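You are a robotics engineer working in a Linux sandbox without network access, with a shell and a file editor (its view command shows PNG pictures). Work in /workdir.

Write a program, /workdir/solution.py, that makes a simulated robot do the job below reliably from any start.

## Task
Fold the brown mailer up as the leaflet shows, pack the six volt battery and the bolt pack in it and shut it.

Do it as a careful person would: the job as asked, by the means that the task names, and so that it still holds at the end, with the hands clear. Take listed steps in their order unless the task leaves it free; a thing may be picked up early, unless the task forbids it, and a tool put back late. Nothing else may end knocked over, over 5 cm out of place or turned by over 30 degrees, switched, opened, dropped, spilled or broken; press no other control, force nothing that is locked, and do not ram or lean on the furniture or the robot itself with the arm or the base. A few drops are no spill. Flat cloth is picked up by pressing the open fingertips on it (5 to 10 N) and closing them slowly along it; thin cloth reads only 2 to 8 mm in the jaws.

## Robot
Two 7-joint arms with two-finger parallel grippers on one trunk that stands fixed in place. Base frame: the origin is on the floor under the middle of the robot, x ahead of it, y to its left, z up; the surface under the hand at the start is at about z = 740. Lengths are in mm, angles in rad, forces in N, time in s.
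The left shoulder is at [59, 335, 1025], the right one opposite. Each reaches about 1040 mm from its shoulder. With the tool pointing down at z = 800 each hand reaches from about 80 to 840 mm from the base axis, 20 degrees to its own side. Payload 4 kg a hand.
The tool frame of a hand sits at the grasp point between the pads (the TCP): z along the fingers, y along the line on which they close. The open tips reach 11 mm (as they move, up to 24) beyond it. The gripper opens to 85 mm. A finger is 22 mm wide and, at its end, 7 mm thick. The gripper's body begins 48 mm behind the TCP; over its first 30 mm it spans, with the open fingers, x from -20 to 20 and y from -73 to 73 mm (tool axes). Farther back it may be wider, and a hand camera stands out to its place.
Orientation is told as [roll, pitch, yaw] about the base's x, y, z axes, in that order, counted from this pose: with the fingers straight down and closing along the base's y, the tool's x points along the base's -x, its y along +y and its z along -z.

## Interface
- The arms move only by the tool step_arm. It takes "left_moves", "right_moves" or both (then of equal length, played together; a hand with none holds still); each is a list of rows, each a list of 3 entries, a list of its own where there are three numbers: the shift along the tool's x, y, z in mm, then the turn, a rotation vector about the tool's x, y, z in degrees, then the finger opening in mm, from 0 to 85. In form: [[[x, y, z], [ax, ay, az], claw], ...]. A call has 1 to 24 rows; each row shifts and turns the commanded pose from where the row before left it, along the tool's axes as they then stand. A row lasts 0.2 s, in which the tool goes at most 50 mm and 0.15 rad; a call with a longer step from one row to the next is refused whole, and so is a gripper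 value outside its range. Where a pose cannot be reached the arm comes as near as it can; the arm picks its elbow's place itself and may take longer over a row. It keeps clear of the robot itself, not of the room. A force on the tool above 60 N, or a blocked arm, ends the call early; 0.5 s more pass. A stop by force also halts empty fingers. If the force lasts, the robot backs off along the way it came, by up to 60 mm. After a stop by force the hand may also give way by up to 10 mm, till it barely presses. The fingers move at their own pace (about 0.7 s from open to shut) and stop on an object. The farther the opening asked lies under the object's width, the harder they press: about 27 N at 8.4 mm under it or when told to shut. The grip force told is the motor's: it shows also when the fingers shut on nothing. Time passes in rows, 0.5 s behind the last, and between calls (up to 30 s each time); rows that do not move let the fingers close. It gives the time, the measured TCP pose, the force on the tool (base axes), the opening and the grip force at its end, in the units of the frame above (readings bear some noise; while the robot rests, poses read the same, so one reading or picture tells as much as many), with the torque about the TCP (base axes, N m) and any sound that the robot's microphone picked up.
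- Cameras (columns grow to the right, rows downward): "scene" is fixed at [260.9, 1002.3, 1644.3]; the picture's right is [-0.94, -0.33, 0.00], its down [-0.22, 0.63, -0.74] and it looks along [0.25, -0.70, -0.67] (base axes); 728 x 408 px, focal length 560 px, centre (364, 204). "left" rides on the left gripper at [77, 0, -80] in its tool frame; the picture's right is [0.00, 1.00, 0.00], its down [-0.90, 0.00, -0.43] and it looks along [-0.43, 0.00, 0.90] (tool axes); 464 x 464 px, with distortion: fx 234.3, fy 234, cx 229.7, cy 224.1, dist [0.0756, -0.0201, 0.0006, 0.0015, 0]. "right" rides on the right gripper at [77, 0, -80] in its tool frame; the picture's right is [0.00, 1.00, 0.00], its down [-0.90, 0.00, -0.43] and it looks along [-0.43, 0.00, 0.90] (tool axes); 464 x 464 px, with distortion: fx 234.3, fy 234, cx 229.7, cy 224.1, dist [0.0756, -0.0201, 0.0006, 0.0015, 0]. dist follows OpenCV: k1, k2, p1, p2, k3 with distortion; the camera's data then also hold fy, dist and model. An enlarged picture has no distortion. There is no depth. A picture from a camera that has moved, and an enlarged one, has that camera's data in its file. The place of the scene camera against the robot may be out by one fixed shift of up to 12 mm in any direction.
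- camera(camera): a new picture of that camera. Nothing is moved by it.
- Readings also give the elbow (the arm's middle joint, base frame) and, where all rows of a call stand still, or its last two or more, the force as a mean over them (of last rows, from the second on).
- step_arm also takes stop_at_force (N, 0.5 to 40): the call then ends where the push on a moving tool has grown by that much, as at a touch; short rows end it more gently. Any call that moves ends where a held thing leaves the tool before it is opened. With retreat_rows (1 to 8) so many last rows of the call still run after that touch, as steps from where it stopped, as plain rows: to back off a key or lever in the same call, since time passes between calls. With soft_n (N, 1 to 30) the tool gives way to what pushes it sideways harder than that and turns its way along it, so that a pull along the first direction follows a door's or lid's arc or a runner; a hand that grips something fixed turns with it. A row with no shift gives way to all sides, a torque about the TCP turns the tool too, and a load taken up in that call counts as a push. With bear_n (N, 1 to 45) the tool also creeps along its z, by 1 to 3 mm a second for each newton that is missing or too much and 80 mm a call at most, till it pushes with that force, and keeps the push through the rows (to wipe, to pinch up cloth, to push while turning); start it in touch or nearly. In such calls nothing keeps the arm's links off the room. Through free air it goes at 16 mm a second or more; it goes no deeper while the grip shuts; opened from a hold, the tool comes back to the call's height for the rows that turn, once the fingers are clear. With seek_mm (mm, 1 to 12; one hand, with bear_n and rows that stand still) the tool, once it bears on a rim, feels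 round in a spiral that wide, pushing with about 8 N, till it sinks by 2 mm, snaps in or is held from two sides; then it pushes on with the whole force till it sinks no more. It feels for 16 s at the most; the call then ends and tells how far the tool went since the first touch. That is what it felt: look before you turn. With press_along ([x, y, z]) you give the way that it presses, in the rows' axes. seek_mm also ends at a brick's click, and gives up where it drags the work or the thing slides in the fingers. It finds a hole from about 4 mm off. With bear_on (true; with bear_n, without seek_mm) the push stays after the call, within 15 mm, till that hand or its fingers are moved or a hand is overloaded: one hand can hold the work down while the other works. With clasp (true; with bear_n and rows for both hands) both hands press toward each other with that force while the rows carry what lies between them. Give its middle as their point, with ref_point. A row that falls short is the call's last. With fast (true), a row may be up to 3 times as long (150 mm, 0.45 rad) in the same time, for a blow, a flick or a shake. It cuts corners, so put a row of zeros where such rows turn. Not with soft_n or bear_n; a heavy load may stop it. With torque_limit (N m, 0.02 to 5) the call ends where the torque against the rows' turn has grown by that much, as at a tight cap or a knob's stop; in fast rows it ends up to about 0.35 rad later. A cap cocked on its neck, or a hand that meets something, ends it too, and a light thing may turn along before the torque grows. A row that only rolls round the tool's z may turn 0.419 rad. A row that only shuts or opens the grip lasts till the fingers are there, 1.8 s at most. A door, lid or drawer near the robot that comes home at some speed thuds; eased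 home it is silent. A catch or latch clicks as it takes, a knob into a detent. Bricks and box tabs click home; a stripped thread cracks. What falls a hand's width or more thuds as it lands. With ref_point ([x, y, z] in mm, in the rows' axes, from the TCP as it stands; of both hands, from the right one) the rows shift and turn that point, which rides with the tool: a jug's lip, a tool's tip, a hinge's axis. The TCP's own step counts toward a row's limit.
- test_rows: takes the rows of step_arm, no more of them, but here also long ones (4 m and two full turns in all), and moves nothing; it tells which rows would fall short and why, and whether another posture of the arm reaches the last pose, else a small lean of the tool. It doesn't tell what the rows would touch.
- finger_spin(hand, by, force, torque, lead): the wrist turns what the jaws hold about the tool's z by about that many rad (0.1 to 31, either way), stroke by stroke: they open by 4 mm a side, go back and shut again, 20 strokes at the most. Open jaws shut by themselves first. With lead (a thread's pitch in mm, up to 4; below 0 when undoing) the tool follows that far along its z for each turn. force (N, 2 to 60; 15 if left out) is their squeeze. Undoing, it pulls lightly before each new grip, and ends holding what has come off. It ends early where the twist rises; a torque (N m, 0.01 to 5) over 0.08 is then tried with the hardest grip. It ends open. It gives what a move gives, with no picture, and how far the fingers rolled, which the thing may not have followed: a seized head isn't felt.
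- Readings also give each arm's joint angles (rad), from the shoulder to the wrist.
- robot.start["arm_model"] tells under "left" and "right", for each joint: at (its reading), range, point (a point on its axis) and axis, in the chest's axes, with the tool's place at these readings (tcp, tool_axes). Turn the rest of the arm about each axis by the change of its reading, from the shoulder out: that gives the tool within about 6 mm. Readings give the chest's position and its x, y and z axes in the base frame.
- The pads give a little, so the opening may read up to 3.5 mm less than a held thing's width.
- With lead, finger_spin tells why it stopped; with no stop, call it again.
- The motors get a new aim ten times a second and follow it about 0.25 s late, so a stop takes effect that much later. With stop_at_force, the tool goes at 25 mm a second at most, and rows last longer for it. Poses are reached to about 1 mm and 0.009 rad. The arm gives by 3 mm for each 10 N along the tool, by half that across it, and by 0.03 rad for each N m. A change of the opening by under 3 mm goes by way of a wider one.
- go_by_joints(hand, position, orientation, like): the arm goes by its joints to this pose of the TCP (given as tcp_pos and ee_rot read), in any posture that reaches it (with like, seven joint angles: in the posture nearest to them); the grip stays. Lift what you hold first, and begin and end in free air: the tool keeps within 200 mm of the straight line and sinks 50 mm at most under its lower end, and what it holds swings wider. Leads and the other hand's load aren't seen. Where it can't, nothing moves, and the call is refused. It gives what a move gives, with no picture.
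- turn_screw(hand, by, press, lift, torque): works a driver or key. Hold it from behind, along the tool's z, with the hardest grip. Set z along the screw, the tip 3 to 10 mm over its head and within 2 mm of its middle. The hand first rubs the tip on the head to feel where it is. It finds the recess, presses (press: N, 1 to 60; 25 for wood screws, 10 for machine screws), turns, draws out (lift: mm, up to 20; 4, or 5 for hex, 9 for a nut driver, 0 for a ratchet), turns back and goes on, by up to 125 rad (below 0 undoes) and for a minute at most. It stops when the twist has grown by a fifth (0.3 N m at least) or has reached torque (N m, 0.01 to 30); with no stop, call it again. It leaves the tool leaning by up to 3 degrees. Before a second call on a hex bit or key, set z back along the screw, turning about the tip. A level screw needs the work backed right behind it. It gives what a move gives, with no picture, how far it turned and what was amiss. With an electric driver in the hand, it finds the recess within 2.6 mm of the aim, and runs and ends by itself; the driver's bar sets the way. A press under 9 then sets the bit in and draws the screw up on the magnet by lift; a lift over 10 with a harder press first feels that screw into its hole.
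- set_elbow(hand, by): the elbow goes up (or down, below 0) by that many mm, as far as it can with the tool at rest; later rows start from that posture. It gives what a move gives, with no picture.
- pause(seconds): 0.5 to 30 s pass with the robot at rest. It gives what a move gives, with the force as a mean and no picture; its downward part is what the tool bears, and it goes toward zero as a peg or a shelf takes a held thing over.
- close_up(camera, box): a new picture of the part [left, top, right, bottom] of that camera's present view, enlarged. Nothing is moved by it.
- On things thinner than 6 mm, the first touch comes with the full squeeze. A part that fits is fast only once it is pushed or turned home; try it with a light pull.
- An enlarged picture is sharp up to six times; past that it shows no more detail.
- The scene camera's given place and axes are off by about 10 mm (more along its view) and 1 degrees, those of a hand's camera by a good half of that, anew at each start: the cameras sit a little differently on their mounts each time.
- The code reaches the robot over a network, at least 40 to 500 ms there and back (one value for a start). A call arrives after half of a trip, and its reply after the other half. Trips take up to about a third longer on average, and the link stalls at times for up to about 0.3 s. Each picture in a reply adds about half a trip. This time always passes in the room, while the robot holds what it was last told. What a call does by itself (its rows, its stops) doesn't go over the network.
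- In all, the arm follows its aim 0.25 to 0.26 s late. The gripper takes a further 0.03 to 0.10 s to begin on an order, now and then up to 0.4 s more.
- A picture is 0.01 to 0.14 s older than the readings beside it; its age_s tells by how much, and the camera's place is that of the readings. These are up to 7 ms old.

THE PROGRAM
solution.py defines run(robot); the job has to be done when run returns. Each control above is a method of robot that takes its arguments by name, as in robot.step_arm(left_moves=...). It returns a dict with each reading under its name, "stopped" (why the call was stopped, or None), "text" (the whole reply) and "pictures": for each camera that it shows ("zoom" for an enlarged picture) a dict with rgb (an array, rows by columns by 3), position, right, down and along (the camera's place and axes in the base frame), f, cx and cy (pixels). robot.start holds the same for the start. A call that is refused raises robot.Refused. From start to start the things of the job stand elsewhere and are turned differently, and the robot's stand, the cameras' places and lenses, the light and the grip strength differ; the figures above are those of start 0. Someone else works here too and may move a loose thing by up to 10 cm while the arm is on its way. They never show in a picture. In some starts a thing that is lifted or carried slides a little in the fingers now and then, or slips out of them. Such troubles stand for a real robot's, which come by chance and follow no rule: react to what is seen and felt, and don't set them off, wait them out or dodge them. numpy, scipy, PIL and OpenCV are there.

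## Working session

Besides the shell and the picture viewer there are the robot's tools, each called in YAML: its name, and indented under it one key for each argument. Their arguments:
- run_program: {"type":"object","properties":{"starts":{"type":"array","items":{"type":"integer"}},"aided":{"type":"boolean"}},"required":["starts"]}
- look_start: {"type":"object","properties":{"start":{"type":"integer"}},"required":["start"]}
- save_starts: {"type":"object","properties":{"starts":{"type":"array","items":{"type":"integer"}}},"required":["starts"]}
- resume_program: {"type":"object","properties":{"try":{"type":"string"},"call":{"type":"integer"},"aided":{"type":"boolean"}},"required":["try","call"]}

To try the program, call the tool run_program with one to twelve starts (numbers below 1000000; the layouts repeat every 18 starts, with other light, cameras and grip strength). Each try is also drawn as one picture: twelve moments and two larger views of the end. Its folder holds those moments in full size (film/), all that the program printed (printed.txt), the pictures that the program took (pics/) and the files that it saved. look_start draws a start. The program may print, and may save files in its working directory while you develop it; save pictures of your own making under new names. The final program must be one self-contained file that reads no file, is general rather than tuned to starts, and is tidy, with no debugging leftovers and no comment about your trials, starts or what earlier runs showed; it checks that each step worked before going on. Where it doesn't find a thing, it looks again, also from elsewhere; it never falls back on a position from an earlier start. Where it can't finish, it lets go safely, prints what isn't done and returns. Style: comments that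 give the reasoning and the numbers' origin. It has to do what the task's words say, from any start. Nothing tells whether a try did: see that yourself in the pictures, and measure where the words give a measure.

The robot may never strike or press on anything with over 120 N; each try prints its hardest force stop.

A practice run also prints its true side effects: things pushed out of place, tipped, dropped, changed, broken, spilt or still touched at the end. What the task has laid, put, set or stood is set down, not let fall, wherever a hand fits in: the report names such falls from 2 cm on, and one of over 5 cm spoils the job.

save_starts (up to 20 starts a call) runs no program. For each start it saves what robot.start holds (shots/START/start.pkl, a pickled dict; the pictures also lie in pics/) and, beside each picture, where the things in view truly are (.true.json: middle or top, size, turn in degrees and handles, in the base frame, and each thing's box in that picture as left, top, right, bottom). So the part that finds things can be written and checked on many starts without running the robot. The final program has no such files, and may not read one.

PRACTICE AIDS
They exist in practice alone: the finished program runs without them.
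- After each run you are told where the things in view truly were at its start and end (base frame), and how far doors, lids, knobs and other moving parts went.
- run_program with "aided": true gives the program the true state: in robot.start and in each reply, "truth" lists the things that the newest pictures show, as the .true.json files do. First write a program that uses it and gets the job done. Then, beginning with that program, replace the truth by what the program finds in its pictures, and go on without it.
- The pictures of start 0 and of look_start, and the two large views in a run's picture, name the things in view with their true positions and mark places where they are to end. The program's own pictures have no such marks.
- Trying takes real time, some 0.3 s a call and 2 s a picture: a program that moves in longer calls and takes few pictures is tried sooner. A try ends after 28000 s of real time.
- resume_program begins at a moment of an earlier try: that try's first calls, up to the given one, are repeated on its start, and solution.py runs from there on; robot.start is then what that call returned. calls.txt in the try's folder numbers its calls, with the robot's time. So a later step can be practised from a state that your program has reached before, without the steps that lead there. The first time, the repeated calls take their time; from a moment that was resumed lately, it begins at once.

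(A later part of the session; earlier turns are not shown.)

run_program:
  starts: [0,4,5,7,16]

```text
start 0: the program ran to its end; ended at 9 s after 8 calls; force stops 0; side effects: none; picture: runs/033_start0/film.png
truly, at the start (base frame, mm): brown mailer middle [580.0, 47.0, 741.0], turned 32.0 degrees; six volt battery middle [547.0, 415.0, 752.0], turned 8.0 degrees; brown mailer inside top [578.0, 51.0, 743.0], turned 32.0 degrees; bolt pack middle [638.0, -213.0, 749.0], turned -1.0 degrees; brown mailer left front ear middle [529.0, -86.0, 741.0], turned to -0.0 degrees (shut 90.0, open 0.0); brown mailer left wall top middle [440.0, -40.0, 741.0], turned to 0.0 degrees (shut 90.0, open 0.0); brown mailer left outer wall middle [472.0, -20.0, 741.0], turned to -0.0 degrees (shut 90.0, open 0.0); brown mailer left inner wall middle [409.0, -59.0, 741.0], turned to 0.0 degrees (shut 90.0, open 0.0); brown mailer tuck flap middle [444.0, 266.0, 741.0], turned to -0.0 degrees (shut 90.0, open 0.0); brown mailer lid middle [488.0, 195.0, 741.0], turned to -0.0 degrees (shut 90.0, open 0.0); brown mailer front wall middle [626.0, -27.0, 741.0], turned to 0.0 degrees (shut 90.0, open 0.0); brown mailer right lid wing middle [579.0, 252.0, 741.0], turned to 0.0 degrees (shut 90.0, open 0.0); brown mailer back wall middle [533.0, 122.0, 741.0], turned to -0.0 degrees (shut 90.0, open 0.0); brown mailer left lid wing middle [397.0, 139.0, 741.0], turned to 0.0 degrees (shut 90.0, open 0.0); brown mailer right back ear middle [631.0, 181.0, 741.0], turned to 0.0 degrees (shut 90.0, open 0.0); brown mailer left back ear middle [438.0, 61.0, 741.0], turned to 0.0 degrees (shut 90.0, open 0.0)
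truly, at the end (base frame, mm): brown mailer middle [580.0, 47.0, 741.0], turned 32.0 degrees; six volt battery middle [547.0, 415.0, 752.0], turned 8.0 degrees; brown mailer inside top [578.0, 51.0, 743.0], turned 32.0 degrees; bolt pack middle [638.0, -213.0, 749.0], turned -1.0 degrees; brown mailer lid middle [488.0, 195.0, 741.0], turned to -0.0 degrees (shut 90.0, open 0.0); brown mailer back wall middle [533.0, 122.0, 741.0], turned to -0.0 degrees (shut 90.0, open 0.0); brown mailer left lid wing middle [397.0, 139.0, 741.0], turned to 0.0 degrees (shut 90.0, open 0.0); brown mailer tuck flap middle [444.0, 266.0, 741.0], turned to -0.0 degrees (shut 90.0, open 0.0); brown mailer left front ear middle [529.0, -86.0, 741.0], turned to -0.0 degrees (shut 90.0, open 0.0); brown mailer left back ear middle [438.0, 61.0, 741.0], turned to 0.0 degrees (shut 90.0, open 0.0); brown mailer left inner wall middle [409.0, -59.0, 741.0], turned to 0.0 degrees (shut 90.0, open 0.0); brown mailer right lid wing middle [579.0, 252.0, 741.0], turned to 0.0 degrees (shut 90.0, open 0.0); brown mailer left wall top middle [440.0, -40.0, 741.0], turned to 0.0 degrees (shut 90.0, open 0.0); brown mailer left outer wall middle [472.0, -20.0, 741.0], turned to -0.0 degrees (shut 90.0, open 0.0); brown mailer right back ear middle [631.0, 181.0, 741.0], turned to 0.0 degrees (shut 90.0, open 0.0); brown mailer front wall middle [626.0, -27.0, 741.0], turned to 0.0 degrees (shut 90.0, open 0.0)
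truly, parts that move: brown mailer left front ear turns from 90 (shut) to 0 (open) degrees: -0 at the start, -0 to -0 on the way, -0 at the end; brown mailer left wall top turns from 90 (shut) to 0 (open) degrees: 0 at the start, 0 to 0 on the way, 0 at the end; brown mailer left outer wall turns from 90 (shut) to 0 (open) degrees: -0 at the start, -0 to -0 on the way, -0 at the end; brown mailer left inner wall turns from 90 (shut) to 0 (open) degrees: 0 at the start, 0 to 0 on the way, 0 at the end; brown mailer tuck flap turns from 90 (shut) to 0 (open) degrees: -0 at the start, -0 to -0 on the way, -0 at the end; brown mailer lid turns from 90 (shut) to 0 (open) degrees: -0 at the start, -0 to -0 on the way, -0 at the end; brown mailer front wall turns from 90 (shut) to 0 (open) degrees: 0 at the start, 0 to 0 on the way, 0 at the end; brown mailer right lid wing turns from 90 (shut) to 0 (open) degrees: 0 at the start, 0 to 0 on the way, 0 at the end
/workdir/runs/033_start0 True
[([470.8, 170.0, 1049.9], [-0.002, -0.003, -3.14]), ([471.6, -170.9, 1051.0], [-0.003, -0.002, 3.138])]
(464, 464, 3) 478.0

start 4: the program ran to its end; ended at 7 s after 8 calls; force stops 0; side effects: none; picture: runs/033_start4/film.png
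truly, at the start (base frame, mm): brown mailer middle [511.0, -87.0, 741.0], turned 104.0 degrees; six volt battery middle [596.0, 203.0, 752.0], turned 3.0 degrees; brown mailer inside top [508.0, -88.0, 743.0], turned 104.0 degrees; bolt pack middle [591.0, -408.0, 749.0], turned 173.0 degrees; brown mailer left inner wall middle [560.0, -282.0, 741.0], turned to 0.0 degrees (shut 90.0, open 0.0); brown mailer left wall top middle [551.0, -247.0, 741.0], turned to 0.0 degrees (shut 90.0, open 0.0); brown mailer left outer wall middle [542.0, -210.0, 741.0], turned to -0.0 degrees (shut 90.0, open 0.0); brown mailer right inner wall middle [463.0, 109.0, 741.0], turned to 0.0 degrees (shut 90.0, open 0.0); brown mailer right wall top middle [472.0, 74.0, 741.0], turned to 0.0 degrees (shut 90.0, open 0.0); brown mailer left back ear middle [455.0, -218.0, 741.0], turned to 0.0 degrees (shut 90.0, open 0.0); brown mailer right outer wall middle [481.0, 37.0, 741.0], turned to -0.0 degrees (shut 90.0, open 0.0); brown mailer right back ear middle [400.0, 3.0, 741.0], turned to 0.0 degrees (shut 90.0, open 0.0); brown mailer left front ear middle [623.0, -176.0, 741.0], turned to -0.0 degrees (shut 90.0, open 0.0); brown mailer right front ear middle [568.0, 45.0, 741.0], turned to -0.0 degrees (shut 90.0, open 0.0); brown mailer left lid wing middle [368.0, -232.0, 741.0], turned to 0.0 degrees (shut 90.0, open 0.0); brown mailer right lid wing middle [317.0, -24.0, 741.0], turned to 0.0 degrees (shut 90.0, open 0.0)
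truly, at the end (base frame, mm): brown mailer middle [511.0, -87.0, 741.0], turned 104.0 degrees; six volt battery middle [596.0, 203.0, 752.0], turned 3.0 degrees; brown mailer inside top [508.0, -88.0, 743.0], turned 104.0 degrees; bolt pack middle [591.0, -408.0, 749.0], turned 173.0 degrees; brown mailer left back ear middle [455.0, -218.0, 741.0], turned to 0.0 degrees (shut 90.0, open 0.0); brown mailer left lid wing middle [368.0, -232.0, 741.0], turned to 0.0 degrees (shut 90.0, open 0.0); brown mailer left outer wall middle [542.0, -210.0, 741.0], turned to -0.0 degrees (shut 90.0, open 0.0); brown mailer left wall top middle [551.0, -247.0, 741.0], turned to 0.0 degrees (shut 90.0, open 0.0); brown mailer left inner wall middle [560.0, -282.0, 741.0], turned to 0.0 degrees (shut 90.0, open 0.0); brown mailer right inner wall middle [463.0, 109.0, 741.0], turned to 0.0 degrees (shut 90.0, open 0.0); brown mailer back wall middle [426.0, -108.0, 741.0], turned to -0.0 degrees (shut 90.0, open 0.0); brown mailer lid middle [342.0, -128.0, 741.0], turned to -0.0 degrees (shut 90.0, open 0.0); brown mailer right wall top middle [472.0, 74.0, 741.0], turned to 0.0 degrees (shut 90.0, open 0.0); brown mailer left front ear middle [623.0, -176.0, 741.0], turned to -0.0 degrees (shut 90.0, open 0.0); brown mailer right outer wall middle [481.0, 37.0, 741.0], turned to -0.0 degrees (shut 90.0, open 0.0); brown mailer tuck flap middle [262.0, -148.0, 741.0], turned to -0.0 degrees (shut 90.0, open 0.0)
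truly, parts that move: brown mailer left inner wall turns from 90 (shut) to 0 (open) degrees: 0 at the start, 0 to 0 on the way, 0 at the end; brown mailer left wall top turns from 90 (shut) to 0 (open) degrees: 0 at the start, 0 to 0 on the way, 0 at the end; brown mailer left outer wall turns from 90 (shut) to 0 (open) degrees: -0 at the start, -0 to -0 on the way, -0 at the end; brown mailer right inner wall turns from 90 (shut) to 0 (open) degrees: 0 at the start, 0 to 0 on the way, 0 at the end; brown mailer right wall top turns from 90 (shut) to 0 (open) degrees: 0 at the start, 0 to 0 on the way, 0 at the end; brown mailer left back ear turns from 90 (shut) to 0 (open) degrees: 0 at the start, 0 to 0 on the way, 0 at the end; brown mailer right outer wall turns from 90 (shut) to 0 (open) degrees: -0 at the start, -0 to -0 on the way, -0 at the end; brown mailer right back ear turns from 90 (shut) to 0 (open) degrees: 0 at the start, 0 to 0 on the way, 0 at the end
/workdir/runs/033_start4 True
[([454.6, 237.6, 1102.0], [0.005, 0.002, 0.785]), ([454.8, -240.7, 1104.0], [0.004, -0.005, -0.694])]
(464, 464, 3) 478.0

start 5: the program ran to its end; ended at 7 s after 8 calls; force stops 0; side effects: none; picture: runs/033_start5/film.png
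truly, at the start (base frame, mm): brown mailer middle [347.0, 9.0, 741.0], turned -78.0 degrees; six volt battery middle [414.0, 269.0, 752.0], turned -146.0 degrees; brown mailer inside top [351.0, 10.0, 743.0], turned -78.0 degrees; bolt pack middle [533.0, -317.0, 749.0], turned 25.0 degrees; brown mailer left lid wing middle [496.0, 149.0, 741.0], turned to 0.0 degrees (shut 90.0, open 0.0); brown mailer left back ear middle [408.0, 138.0, 741.0], turned to 0.0 degrees (shut 90.0, open 0.0); brown mailer lid middle [518.0, 44.0, 741.0], turned to -0.0 degrees (shut 90.0, open 0.0); brown mailer tuck flap middle [599.0, 61.0, 741.0], turned to -0.0 degrees (shut 90.0, open 0.0); brown mailer left wall top middle [313.0, 170.0, 741.0], turned to 0.0 degrees (shut 90.0, open 0.0); brown mailer back wall middle [433.0, 27.0, 741.0], turned to -0.0 degrees (shut 90.0, open 0.0); brown mailer left outer wall middle [321.0, 134.0, 741.0], turned to -0.0 degrees (shut 90.0, open 0.0); brown mailer left inner wall middle [306.0, 206.0, 741.0], turned to 0.0 degrees (shut 90.0, open 0.0); brown mailer right inner wall middle [388.0, -189.0, 741.0], turned to 0.0 degrees (shut 90.0, open 0.0); brown mailer right wall top middle [381.0, -153.0, 741.0], turned to 0.0 degrees (shut 90.0, open 0.0); brown mailer right back ear middle [455.0, -85.0, 741.0], turned to 0.0 degrees (shut 90.0, open 0.0); leaflet middle [764.0, 44.0, 873.0], turned -97.0 degrees
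truly, at the end (base frame, mm): brown mailer middle [347.0, 9.0, 741.0], turned -78.0 degrees; six volt battery middle [414.0, 269.0, 752.0], turned -146.0 degrees; brown mailer inside top [351.0, 10.0, 743.0], turned -78.0 degrees; bolt pack middle [533.0, -317.0, 749.0], turned 25.0 degrees; brown mailer left lid wing middle [496.0, 149.0, 741.0], turned to 0.0 degrees (shut 90.0, open 0.0); brown mailer left back ear middle [408.0, 138.0, 741.0], turned to 0.0 degrees (shut 90.0, open 0.0); brown mailer right inner wall middle [388.0, -189.0, 741.0], turned to 0.0 degrees (shut 90.0, open 0.0); brown mailer right back ear middle [455.0, -85.0, 741.0], turned to 0.0 degrees (shut 90.0, open 0.0); brown mailer right wall top middle [381.0, -153.0, 741.0], turned to 0.0 degrees (shut 90.0, open 0.0); brown mailer right outer wall middle [373.0, -116.0, 741.0], turned to -0.0 degrees (shut 90.0, open 0.0); brown mailer right lid wing middle [539.0, -60.0, 741.0], turned to 0.0 degrees (shut 90.0, open 0.0); brown mailer lid middle [518.0, 44.0, 741.0], turned to -0.0 degrees (shut 90.0, open 0.0); brown mailer back wall middle [433.0, 27.0, 741.0], turned to -0.0 degrees (shut 90.0, open 0.0); brown mailer left outer wall middle [321.0, 134.0, 741.0], turned to -0.0 degrees (shut 90.0, open 0.0); brown mailer left wall top middle [313.0, 170.0, 741.0], turned to 0.0 degrees (shut 90.0, open 0.0); brown mailer left inner wall middle [306.0, 206.0, 741.0], turned to 0.0 degrees (shut 90.0, open 0.0)
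truly, parts that move: brown mailer left lid wing turns from 90 (shut) to 0 (open) degrees: 0 at the start, 0 to 0 on the way, 0 at the end; brown mailer left back ear turns from 90 (shut) to 0 (open) degrees: 0 at the start, 0 to 0 on the way, 0 at the end; brown mailer lid turns from 90 (shut) to 0 (open) degrees: -0 at the start, -0 to -0 on the way, -0 at the end; brown mailer tuck flap turns from 90 (shut) to 0 (open) degrees: -0 at the start, -0 to -0 on the way, -0 at the end; brown mailer left wall top turns from 90 (shut) to 0 (open) degrees: 0 at the start, 0 to 0 on the way, 0 at the end; brown mailer back wall turns from 90 (shut) to 0 (open) degrees: -0 at the start, -0 to -0 on the way, -0 at the end; brown mailer left outer wall turns from 90 (shut) to 0 (open) degrees: -0 at the start, -0 to -0 on the way, -0 at the end; brown mailer left inner wall turns from 90 (shut) to 0 (open) degrees: 0 at the start, 0 to 0 on the way, 0 at the end
/workdir/runs/033_start5 True
[([471.1, 172.1, 1048.6], [0.002, -0.003, 3.14]), ([472.0, -171.0, 1049.7], [-0.003, -0.007, 3.138])]
(464, 464, 3) 478.0

start 7: the program ran to its end; ended at 8 s after 8 calls; force stops 0; side effects: none; picture: runs/033_start7/film.png
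truly, at the start (base frame, mm): brown mailer middle [475.0, 137.0, 741.0], turned 49.0 degrees; six volt battery middle [343.0, 402.0, 752.0], turned -35.0 degrees; brown mailer inside top [472.0, 140.0, 743.0], turned 49.0 degrees; bolt pack middle [468.0, -246.0, 749.0], turned 30.0 degrees; brown mailer right back ear middle [485.0, 280.0, 741.0], turned to 0.0 degrees (shut 90.0, open 0.0); brown mailer right lid wing middle [414.0, 332.0, 741.0], turned to 0.0 degrees (shut 90.0, open 0.0); brown mailer back wall middle [409.0, 195.0, 741.0], turned to -0.0 degrees (shut 90.0, open 0.0); brown mailer right outer wall middle [559.0, 233.0, 741.0], turned to -0.0 degrees (shut 90.0, open 0.0); brown mailer right wall top middle [583.0, 261.0, 741.0], turned to 0.0 degrees (shut 90.0, open 0.0); brown mailer lid middle [344.0, 252.0, 741.0], turned to -0.0 degrees (shut 90.0, open 0.0); brown mailer left inner wall middle [343.0, -15.0, 741.0], turned to 0.0 degrees (shut 90.0, open 0.0); brown mailer left wall top middle [367.0, 13.0, 741.0], turned to 0.0 degrees (shut 90.0, open 0.0); brown mailer right inner wall middle [608.0, 289.0, 741.0], turned to 0.0 degrees (shut 90.0, open 0.0); brown mailer left outer wall middle [391.0, 41.0, 741.0], turned to -0.0 degrees (shut 90.0, open 0.0); brown mailer left front ear middle [465.0, -6.0, 741.0], turned to -0.0 degrees (shut 90.0, open 0.0); brown mailer tuck flap middle [281.0, 306.0, 741.0], turned to -0.0 degrees (shut 90.0, open 0.0)
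truly, at the end (base frame, mm): brown mailer middle [475.0, 137.0, 741.0], turned 49.0 degrees; six volt battery middle [343.0, 402.0, 752.0], turned -35.0 degrees; brown mailer inside top [472.0, 140.0, 743.0], turned 49.0 degrees; bolt pack middle [468.0, -246.0, 749.0], turned 30.0 degrees; brown mailer back wall middle [409.0, 195.0, 741.0], turned to -0.0 degrees (shut 90.0, open 0.0); brown mailer right outer wall middle [559.0, 233.0, 741.0], turned to -0.0 degrees (shut 90.0, open 0.0); brown mailer right back ear middle [485.0, 280.0, 741.0], turned to 0.0 degrees (shut 90.0, open 0.0); brown mailer front wall middle [541.0, 79.0, 741.0], turned to 0.0 degrees (shut 90.0, open 0.0); brown mailer right wall top middle [583.0, 261.0, 741.0], turned to 0.0 degrees (shut 90.0, open 0.0); brown mailer right front ear middle [615.0, 166.0, 741.0], turned to -0.0 degrees (shut 90.0, open 0.0); brown mailer left back ear middle [335.0, 108.0, 741.0], turned to 0.0 degrees (shut 90.0, open 0.0); brown mailer lid middle [344.0, 252.0, 741.0], turned to -0.0 degrees (shut 90.0, open 0.0); brown mailer left outer wall middle [391.0, 41.0, 741.0], turned to -0.0 degrees (shut 90.0, open 0.0); brown mailer left front ear middle [465.0, -6.0, 741.0], turned to -0.0 degrees (shut 90.0, open 0.0); brown mailer right lid wing middle [414.0, 332.0, 741.0], turned to 0.0 degrees (shut 90.0, open 0.0); brown mailer right inner wall middle [608.0, 289.0, 741.0], turned to 0.0 degrees (shut 90.0, open 0.0)
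truly, parts that move: brown mailer right back ear turns from 90 (shut) to 0 (open) degrees: 0 at the start, 0 to 0 on the way, 0 at the end; brown mailer right lid wing turns from 90 (shut) to 0 (open) degrees: 0 at the start, 0 to 0 on the way, 0 at the end; brown mailer back wall turns from 90 (shut) to 0 (open) degrees: -0 at the start, -0 to -0 on the way, -0 at the end; brown mailer right outer wall turns from 90 (shut) to 0 (open) degrees: -0 at the start, -0 to -0 on the way, -0 at the end; brown mailer right wall top turns from 90 (shut) to 0 (open) degrees: 0 at the start, 0 to 0 on the way, 0 at the end; brown mailer lid turns from 90 (shut) to 0 (open) degrees: -0 at the start, -0 to -0 on the way, -0 at the end; brown mailer left inner wall turns from 90 (shut) to 0 (open) degrees: 0 at the start, 0 to 0 on the way, 0 at the end; brown mailer left wall top turns from 90 (shut) to 0 (open) degrees: 0 at the start, 0 to 0 on the way, 0 at the end
/workdir/runs/033_start7 True
[([471.1, 171.5, 1047.9], [0.002, -0.005, -3.14]), ([469.4, -169.4, 1050.9], [0.001, -0.002, 3.142])]
(464, 464, 3) 478.0

start 16: the program ran to its end; ended at 8 s after 8 calls; force stops 0; side effects: none; picture: runs/033_start16/film.png
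truly, at the start (base frame, mm): brown mailer middle [631.0, -3.0, 741.0], turned 59.0 degrees; six volt battery middle [450.0, 389.0, 752.0], turned -122.0 degrees; brown mailer inside top [627.0, -1.0, 743.0], turned 59.0 degrees; bolt pack middle [654.0, -236.0, 749.0], turned 133.0 degrees; brown mailer right lid wing middle [536.0, 178.0, 741.0], turned to 0.0 degrees (shut 90.0, open 0.0); brown mailer left inner wall middle [528.0, -177.0, 741.0], turned to 0.0 degrees (shut 90.0, open 0.0); brown mailer left wall top middle [546.0, -145.0, 741.0], turned to 0.0 degrees (shut 90.0, open 0.0); brown mailer tuck flap middle [410.0, 128.0, 741.0], turned to -0.0 degrees (shut 90.0, open 0.0); brown mailer left outer wall middle [566.0, -113.0, 741.0], turned to -0.0 degrees (shut 90.0, open 0.0); brown mailer lid middle [481.0, 86.0, 741.0], turned to -0.0 degrees (shut 90.0, open 0.0); brown mailer left back ear middle [498.0, -57.0, 741.0], turned to 0.0 degrees (shut 90.0, open 0.0); brown mailer right back ear middle [615.0, 139.0, 741.0], turned to 0.0 degrees (shut 90.0, open 0.0); brown mailer left front ear middle [647.0, -146.0, 741.0], turned to -0.0 degrees (shut 90.0, open 0.0); brown mailer back wall middle [555.0, 42.0, 741.0], turned to -0.0 degrees (shut 90.0, open 0.0); brown mailer left lid wing middle [426.0, -6.0, 741.0], turned to 0.0 degrees (shut 90.0, open 0.0); brown mailer right wall top middle [715.0, 138.0, 741.0], turned to 0.0 degrees (shut 90.0, open 0.0)
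truly, at the end (base frame, mm): brown mailer middle [631.0, -3.0, 741.0], turned 59.0 degrees; six volt battery middle [450.0, 389.0, 752.0], turned -122.0 degrees; brown mailer inside top [627.0, -1.0, 743.0], turned 59.0 degrees; bolt pack middle [654.0, -236.0, 749.0], turned 133.0 degrees; brown mailer left inner wall middle [528.0, -177.0, 741.0], turned to 0.0 degrees (shut 90.0, open 0.0); brown mailer right lid wing middle [536.0, 178.0, 741.0], turned to 0.0 degrees (shut 90.0, open 0.0); brown mailer tuck flap middle [410.0, 128.0, 741.0], turned to -0.0 degrees (shut 90.0, open 0.0); brown mailer left wall top middle [546.0, -145.0, 741.0], turned to 0.0 degrees (shut 90.0, open 0.0); brown mailer lid middle [481.0, 86.0, 741.0], turned to -0.0 degrees (shut 90.0, open 0.0); brown mailer left outer wall middle [566.0, -113.0, 741.0], turned to -0.0 degrees (shut 90.0, open 0.0); brown mailer left back ear middle [498.0, -57.0, 741.0], turned to 0.0 degrees (shut 90.0, open 0.0); brown mailer right back ear middle [615.0, 139.0, 741.0], turned to 0.0 degrees (shut 90.0, open 0.0); brown mailer back wall middle [555.0, 42.0, 741.0], turned to -0.0 degrees (shut 90.0, open 0.0); brown mailer left lid wing middle [426.0, -6.0, 741.0], turned to 0.0 degrees (shut 90.0, open 0.0); brown mailer left front ear middle [647.0, -146.0, 741.0], turned to -0.0 degrees (shut 90.0, open 0.0); brown mailer right outer wall middle [696.0, 106.0, 741.0], turned to -0.0 degrees (shut 90.0, open 0.0)
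truly, parts that move: brown mailer right lid wing turns from 90 (shut) to 0 (open) degrees: 0 at the start, 0 to 0 on the way, 0 at the end; brown mailer left inner wall turns from 90 (shut) to 0 (open) degrees: 0 at the start, 0 to 0 on the way, 0 at the end; brown mailer left wall top turns from 90 (shut) to 0 (open) degrees: 0 at the start, 0 to 0 on the way, 0 at the end; brown mailer tuck flap turns from 90 (shut) to 0 (open) degrees: -0 at the start, -0 to -0 on the way, -0 at the end; brown mailer left outer wall turns from 90 (shut) to 0 (open) degrees: -0 at the start, -0 to -0 on the way, -0 at the end; brown mailer lid turns from 90 (shut) to 0 (open) degrees: -0 at the start, -0 to -0 on the way, -0 at the end; brown mailer left back ear turns from 90 (shut) to 0 (open) degrees: 0 at the start, 0 to 0 on the way, 0 at the end; brown mailer right back ear turns from 90 (shut) to 0 (open) degrees: 0 at the start, 0 to 0 on the way, 0 at the end
/workdir/runs/033_start16 True
[([472.0, 170.9, 1050.4], [0.0, -0.005, -3.142]), ([472.4, -170.2, 1049.9], [-0.002, -0.006, -3.14])]
(464, 464, 3) 478.0
```

```bash
cd /workdir; cat runs/033_start4/calls.txt | tr '\n' ';'; ls runs/033_start5/pics | tr '\n' ' '; python3 - <<'E'
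import pickle,cv2,numpy as np
rows=[]
for k in (5,7,16):
    S,P=pickle.load(open(f'runs/033_start{k}/views.pkl','rb'))
    rows.append(np.hstack([cv2.resize(p['rgb'][...,::-1],(340,340),interpolation=cv2.INTER_AREA) for n,p in P if n!='scene']))
cv2.imwrite('tmp/a.png',np.vstack(rows))
E
```

```text
1 2.0 s step_arm;2 2.2 s camera;3 2.7 s camera;4 3.1 s camera;5 5.4 s step_arm;6 5.7 s camera;7 6.1 s camera;8 6.6 s close_up;000_left.json 000_left.png 000_right.json 000_right.png 000_scene.json 000_scene.png 002_left.json 002_left.png 003_right.json 003_right.png 004_scene.json 004_scene.png 007_left.json 007_left.png 008_right.json 008_right.png 009_zoom.json 009_zoom.png 
```

View /workdir/tmp/a.png

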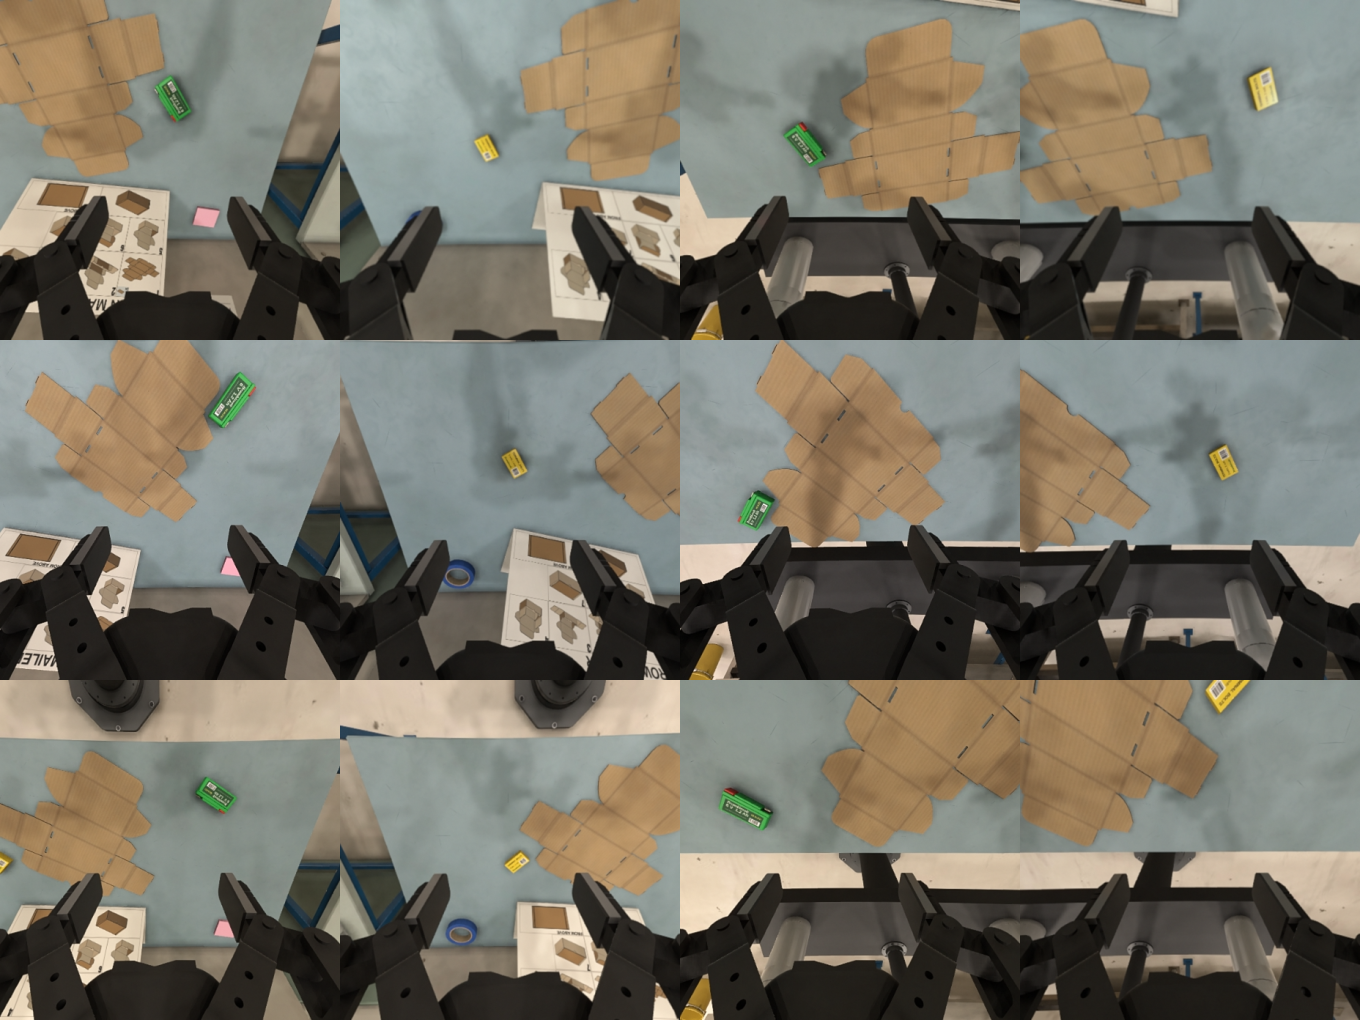

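```bash
cd /workdir; python3 - <<'E'
import pickle,cv2,numpy as np
for k in range(18):
    s=pickle.load(open(f'shots/{k}/start.pkl','rb')); o=f'{k:2d}'
    for c,p in s['pictures'].items():
        im=cv2.GaussianBlur(p['rgb'].astype('f4'),(0,0),1)+4; u=np.log(im[...,0]/im[...,1]); v=np.log(im[...,1]/im[...,2])
        t=(u<-.08)&(u>-.45)&(abs(v)<.25)&(im[...,1]>70); c_=(u>.2)&(v>.25)&(v<.8)&(im[...,1]>60)
        f=lambda m:f"({np.median(u[m]):.2f},{np.median(v[m]):.2f},{np.median(im[...,1][m]):.0f})" if m.sum()>200 else '-'
        o+=f" |{c[0]} f{p['f']:.0f} {p['rgb'].shape[1]} {p.get('model','')[:3]} T{f(t)} C{f(c_)}"
    print(o)
E
```

```text
 0 |s f560 728  T(-0.08,0.05,124) C(0.24,0.36,117) |r f234 464 rad T(-0.11,0.02,137) C(0.23,0.39,94) |l f234 464 rad T(-0.08,0.04,138) C(0.24,0.35,117)
 1 |s f560 728  T(-0.09,-0.01,129) C(0.23,0.31,107) |r f234 464 rad T(-0.11,-0.01,136) C(0.20,0.31,112) |l f234 464 rad T(-0.13,-0.01,122) C(0.21,0.32,90)
 2 |s f527 728  T(-0.08,0.02,145) C(0.23,0.33,139) |r f234 464 rad T(-0.09,0.02,151) C(0.21,0.34,133) |l f234 464 rad T(-0.11,-0.01,139) C(0.21,0.32,112)
 3 |s f557 728  T(-0.09,0.03,157) C(0.21,0.36,121) |r f234 464 rad T(-0.15,-0.04,215) C(0.20,0.35,148) |l f234 464 rad T(-0.08,0.04,131) C(0.23,0.36,130)
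 4 |s f560 728  T(-0.09,0.02,158) C(0.21,0.34,138) |r f234 464 rad T(-0.09,-0.00,170) C(0.21,0.32,144) |l f234 464 rad T(-0.08,0.03,141) C(0.21,0.34,133)
 5 |s f560 728  T(-0.08,0.05,141) C(0.22,0.36,133) |r f234 464 rad T(-0.09,0.01,158) C(0.21,0.34,117) |l f234 464 rad T(-0.08,0.06,137) C(0.22,0.36,138)
 6 |s f545 728  T(-0.10,0.01,159) C(0.21,0.33,133) |r f234 464 rad T(-0.09,0.02,156) C(0.21,0.34,132) |l f234 464 rad T(-0.09,0.01,144) C(0.22,0.34,118)
 7 |s f560 728  T(-0.08,0.02,144) C(0.23,0.33,131) |r f234 464 rad T(-0.09,-0.01,140) C(0.21,0.31,118) |l f234 464 rad T(-0.09,-0.00,135) C(0.22,0.32,122)
 8 |s f512 728  T(-0.09,0.05,141) C(0.22,0.37,122) |r f234 464 rad T(-0.11,0.02,146) C(0.21,0.36,96) |l f234 464 rad T(-0.08,0.05,138) C(0.23,0.38,123)
 9 |s f553 728  T(-0.19,-0.09,133) C- |r f234 464 rad T(-0.16,-0.06,137) C(0.21,0.34,88) |l f234 464 rad T(-0.13,-0.06,133) C(0.24,0.33,98)
10 |s f560 728  T(-0.10,-0.01,145) C(0.21,0.31,118) |r f234 464 rad T(-0.12,-0.02,154) C(0.24,0.36,103) |l f234 464 rad T(-0.12,-0.01,136) C(0.20,0.31,111)
11 |s f425 728  T(-0.08,0.00,148) C(0.24,0.32,132) |r f234 464 rad T(-0.09,0.00,146) C(0.22,0.32,126) |l f234 464 rad T(-0.13,-0.01,141) C(0.24,0.39,99)
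12 |s f560 728  T(-0.10,-0.04,183) C(0.23,0.32,130) |r f234 464 rad T(-0.10,-0.04,182) C(0.23,0.34,130) |l f234 464 rad T(-0.12,-0.03,173) C(0.22,0.36,128)
13 |s f425 728  T(-0.09,-0.03,189) C(0.22,0.29,145) |r f234 464 rad T(-0.08,0.02,136) C(0.22,0.33,148) |l f234 464 rad T(-0.14,0.13,161) C(0.23,0.29,172)
14 |s f417 728  T(-0.09,0.04,146) C(0.21,0.35,141) |r f234 464 rad T(-0.13,0.03,161) C(0.23,0.44,111) |l f234 464 rad T(-0.12,0.18,147) C(0.25,0.40,145)
15 |s f482 728  T(-0.09,0.03,139) C(0.22,0.35,124) |r f234 464 rad T- C(0.29,0.39,132) |l f234 464 rad T(-0.09,0.06,148) C(0.23,0.37,125)
16 |s f560 728  T(-0.10,0.03,152) C(0.21,0.37,117) |r f234 464 rad T(-0.08,0.03,133) C(0.22,0.36,129) |l f234 464 rad T(-0.08,0.07,120) C(0.23,0.38,120)
17 |s f560 728  T(-0.09,-0.02,122) C(0.23,0.30,109) |r f234 464 rad T(-0.18,-0.08,160) C- |l f234 464 rad T(-0.12,-0.04,143) C-
```

```bash
cd /workdir; ls; ls src dev; wc -l src/* dev/*.py; cat src/a_geo.py src/b_arms.py
```

```text
__pycache__
dev
pics
runs
shots
solution.py
src
start0
tmp
dev:
chk.py
e1.py
e2.py
e3.py
e4.py
grid.py
lib.py
mk.sh
mos.py
r.py
rect.py
s1.py

src:
a_geo.py
b_arms.py
  100 src/a_geo.py
  133 src/b_arms.py
   77 dev/chk.py
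   28 dev/e1.py
   34 dev/e2.py
   22 dev/e3.py
   38 dev/e4.py
   13 dev/grid.py
  157 dev/lib.py
   22 dev/mos.py
   12 dev/r.py
   15 dev/rect.py
  268 dev/s1.py
  919 total
import cv2
import numpy as np
from scipy.optimize import least_squares
from scipy.spatial import cKDTree
from scipy.spatial.transform import Rotation

# ----------------------------------------------------------------------------
# Geometry. Lengths are in mm, angles in degrees. A pose is (point, axes, opening).
# ----------------------------------------------------------------------------

TABLE = 740.0
X, Y, Z = np.eye(3)
DOWN = np.diag([-1.0, 1.0, -1.0])       # tool axes at roll = pitch = yaw = 0
LEFT, RIGHT = -1, 1                     # a hand is named by the sign of its side
NAME = {LEFT: "left", RIGHT: "right"}


class Failed(Exception):
    """A step did not work and its retries are used up."""


def vec(*a):
    return np.array(a, float)


def unit(v):
    return np.asarray(v, float) / np.linalg.norm(v)


def rot(axis, deg):
    return Rotation.from_rotvec(unit(axis) * np.radians(deg)).as_matrix()


def sin(deg):
    return np.sin(np.radians(deg))


def cos(deg):
    return np.cos(np.radians(deg))


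def wrap(deg, period=360):
    return (deg + period / 2) % period - period / 2


def axes(along, camera):
    """Tool axes with the fingers pointing along one way and the camera toward another."""
    z = unit(along)
    x = unit(camera - z * (camera @ z))
    return np.column_stack([x, np.cross(z, x), z])


def reach(opening):
    """How far the tips stand beyond the TCP: 24 shut, 11 open, on the arc of a 57.5 link."""
    return np.sqrt(57.5 ** 2 - (opening / 2 - 5.5) ** 2) - 33.2


def tip_at(point, R, opening=0):
    """The pose that puts the middle between the fingertips at a point."""
    return np.asarray(point, float) - R[:, 2] * reach(opening), R, opening


def corner_on(point, normal, R):
    """The pose whose shut tip (22 by 15) touches a plane at a point, pushing along normal."""
    lead = 11 * abs(R[:, 0] @ normal) + 7.5 * abs(R[:, 1] @ normal)
    return tip_at(point - normal * lead, R)


def shifted(pose, by, opening=None):
    return pose[0] + by, pose[1], pose[2] if opening is None else opening


def backed(pose, by, opening=None):
    """The pose drawn back along its own fingers."""
    return shifted(pose, -by * pose[1][:, 2], opening)


def turned(pose, centre, axis, deg):
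    Q = rot(axis, deg)
    return centre + Q @ (pose[0] - centre), Q @ pose[1], pose[2]


class Frame:
    """Where a thing lies on the table: x, y and its turn."""

    def __init__(self, x, y, yaw):
        self.xyt = vec(x, y, yaw)
        self.origin, self.yaw, self.R = vec(x, y, TABLE), yaw, rot(Z, yaw)

    def point(self, p):
        return self.origin + np.asarray(p, float) @ self.R.T

    def local(self, p):
        return (p - self.origin) @ self.R

    def pose(self, pose, side=1):
        """A pose of this frame in the base frame; side -1 mirrors it in x first."""
        mirror = vec(side, 1, 1)
        R = mirror[:, None] * pose[1] * vec(1, side, 1)
        return self.point(mirror * pose[0]), self.R @ R, pose[2]


# ----------------------------------------------------------------------------
# The arms
# ----------------------------------------------------------------------------

class Arms:
    """Plays paths of base-frame poses as rows of step_arm and keeps the readings."""

    def __init__(self, robot):
        self.robot, self.reply, self.clicks = robot, robot.start, 0
        self.aim = {h: self.measured(h) for h in NAME}

    def read(self, hand, what):
        return np.array(self.reply[f"{NAME[hand]}_{what}"], float)

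    def measured(self, hand):
        R = Rotation.from_euler("xyz", self.read(hand, "ee_rot")).as_matrix() @ DOWN
        return self.read(hand, "tcp_pos"), R, float(np.clip(self.gap(hand), 0, 85))

    def gap(self, hand):
        return float(self.read(hand, "finger_gap"))

    def force(self, hand):
        steady = f"{NAME[hand]}_mean force" in self.reply
        return self.read(hand, "mean force" if steady else "ft_force")

    def tip(self, hand):
        p, R, gap = self.measured(hand)
        return p + R[:, 2] * reach(gap)

    def settle(self, hand):
        """Counts the next rows from where the hand really is."""
        self.aim[hand] = self.measured(hand)[:2] + (self.aim[hand][2],)

    def hear(self, reply):
        self.reply = reply
        for line in reply["text"].splitlines():
            if line.startswith("heard"):
                self.clicks += line.count("click")
        return reply

    def pause(self, seconds):
        self.hear(self.robot.pause(seconds=seconds))

    @staticmethod
    def between(a, b, n):
        turn = Rotation.from_matrix(a[1].T @ b[1]).as_rotvec()
        return [(a[0] + (b[0] - a[0]) * t, a[1] @ Rotation.from_rotvec(turn * t).as_matrix(), b[2])
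                for t in np.arange(1, n + 1) / n]

    @staticmethod
    def row_count(a, b, step):
        # A row may go 50 mm and 8.6 degrees.
        turn = np.degrees(Rotation.from_matrix(a[1].T @ b[1]).magnitude())
        return int(max(1, np.ceil(np.linalg.norm(b[0] - a[0]) / step), np.ceil(turn / 8)))

    def move(self, ways, step=45, still=0, **options):
        """Takes each hand through its list of poses, leg by leg together.

        Returns why the robot stopped early, or None."""
        paths = {h: [self.aim[h]] for h in ways}
        for leg in range(max(map(len, ways.values()))):
            goals = {h: way[min(leg, len(way) - 1)] for h, way in ways.items()}
            n = max(self.row_count(paths[h][-1], goals[h], step) for h in ways)
            for h in ways:
                paths[h] += self.between(paths[h][-1], goals[h], n)
        paths = {h: path[1:] + path[-1:] * still for h, path in paths.items()}
        for first in range(0, max(map(len, paths.values())), 24):
            rows = {f"{NAME[h]}_moves": [self.row(h, pose) for pose in path[first:first + 24]]
                    for h, path in paths.items()}
            why = self.hear(self.robot.step_arm(**rows, **options))["stopped"]
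            if not why:
                continue
            for h in ways:
                self.settle(h)
            if "held thing left" not in why:
                return why
            # Card sliding off a fingertip also ends a call this way, so the path goes on;
            # a carried thing is checked by the opening and the camera afterwards.
            row = first + int(why.split()[3]) - 1
            return self.move({h: path[row:] for h, path in paths.items()}, step, **options)
        for h in ways:
            # Bearing leaves the robot's aim deeper than the hand; unloaded, the two agree.
            if np.linalg.norm(self.force(h)) < 2.5 and not options:
                self.settle(h)
        return None

    def row(self, hand, pose):
        p, R, _ = self.aim[hand]
        self.aim[hand] = pose
        turn = Rotation.from_matrix(R.T @ pose[1]).as_rotvec(degrees=True)
        return [((pose[0] - p) @ R).tolist(), turn.tolist(), float(pose[2])]

    def go(self, hand, *way, **options):
        return self.move({hand: list(way)}, **options)

    def grip(self, hand, opening):
        self.go(hand, shifted(self.aim[hand], 0, opening))
        return self.gap(hand)

    def bear(self, hand, newtons, rows=4, stay=True):
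        """Presses straight down; with stay, the push is kept while the other hand works."""
        down = (-Z @ self.aim[hand][1]).tolist()
        self.go(hand, self.aim[hand], still=rows, bear_n=newtons, bear_on=stay, press_along=down)
        self.settle(hand)

    def swing(self, hand, pose):
        """A way to a pose that turns the wrist round the side where it has room.

        Pointing down, the left hand turns from -35 to 325 degrees and the right one
        the opposite way, so the lean and the turn are blended separately."""
        def split(R):
            axis = np.cross(-Z, R[:, 2])
            size = np.linalg.norm(axis)
            lean = axis * np.arctan2(size, -R[2, 2]) / max(size, 1e-9)
            flat = Rotation.from_rotvec(-lean).as_matrix() @ R @ DOWN
            yaw = -hand * np.degrees(np.arctan2(flat[1, 0], flat[0, 0]))
            return np.append(lean, -hand * np.radians((yaw + 35) % 360 - 35))

        p = self.aim[hand][0]
        a, b = split(self.aim[hand][1]), split(pose[1])
        n = int(np.linalg.norm(b - a) / np.radians(23)) + 1
        way = []
        for t in np.arange(1, n + 1) / n:
            c = a + (b - a) * t
            R = Rotation.from_rotvec(c[:3]).as_matrix() @ rot(Z, np.degrees(c[3])) @ DOWN
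            way.append((p + (pose[0] - p) * t, R, pose[2]))
        return way

    def travel(self, poses):
        """Goes through free air to a pose for each hand named."""
        return self.move({h: self.swing(h, pose) for h, pose in poses.items()})
```

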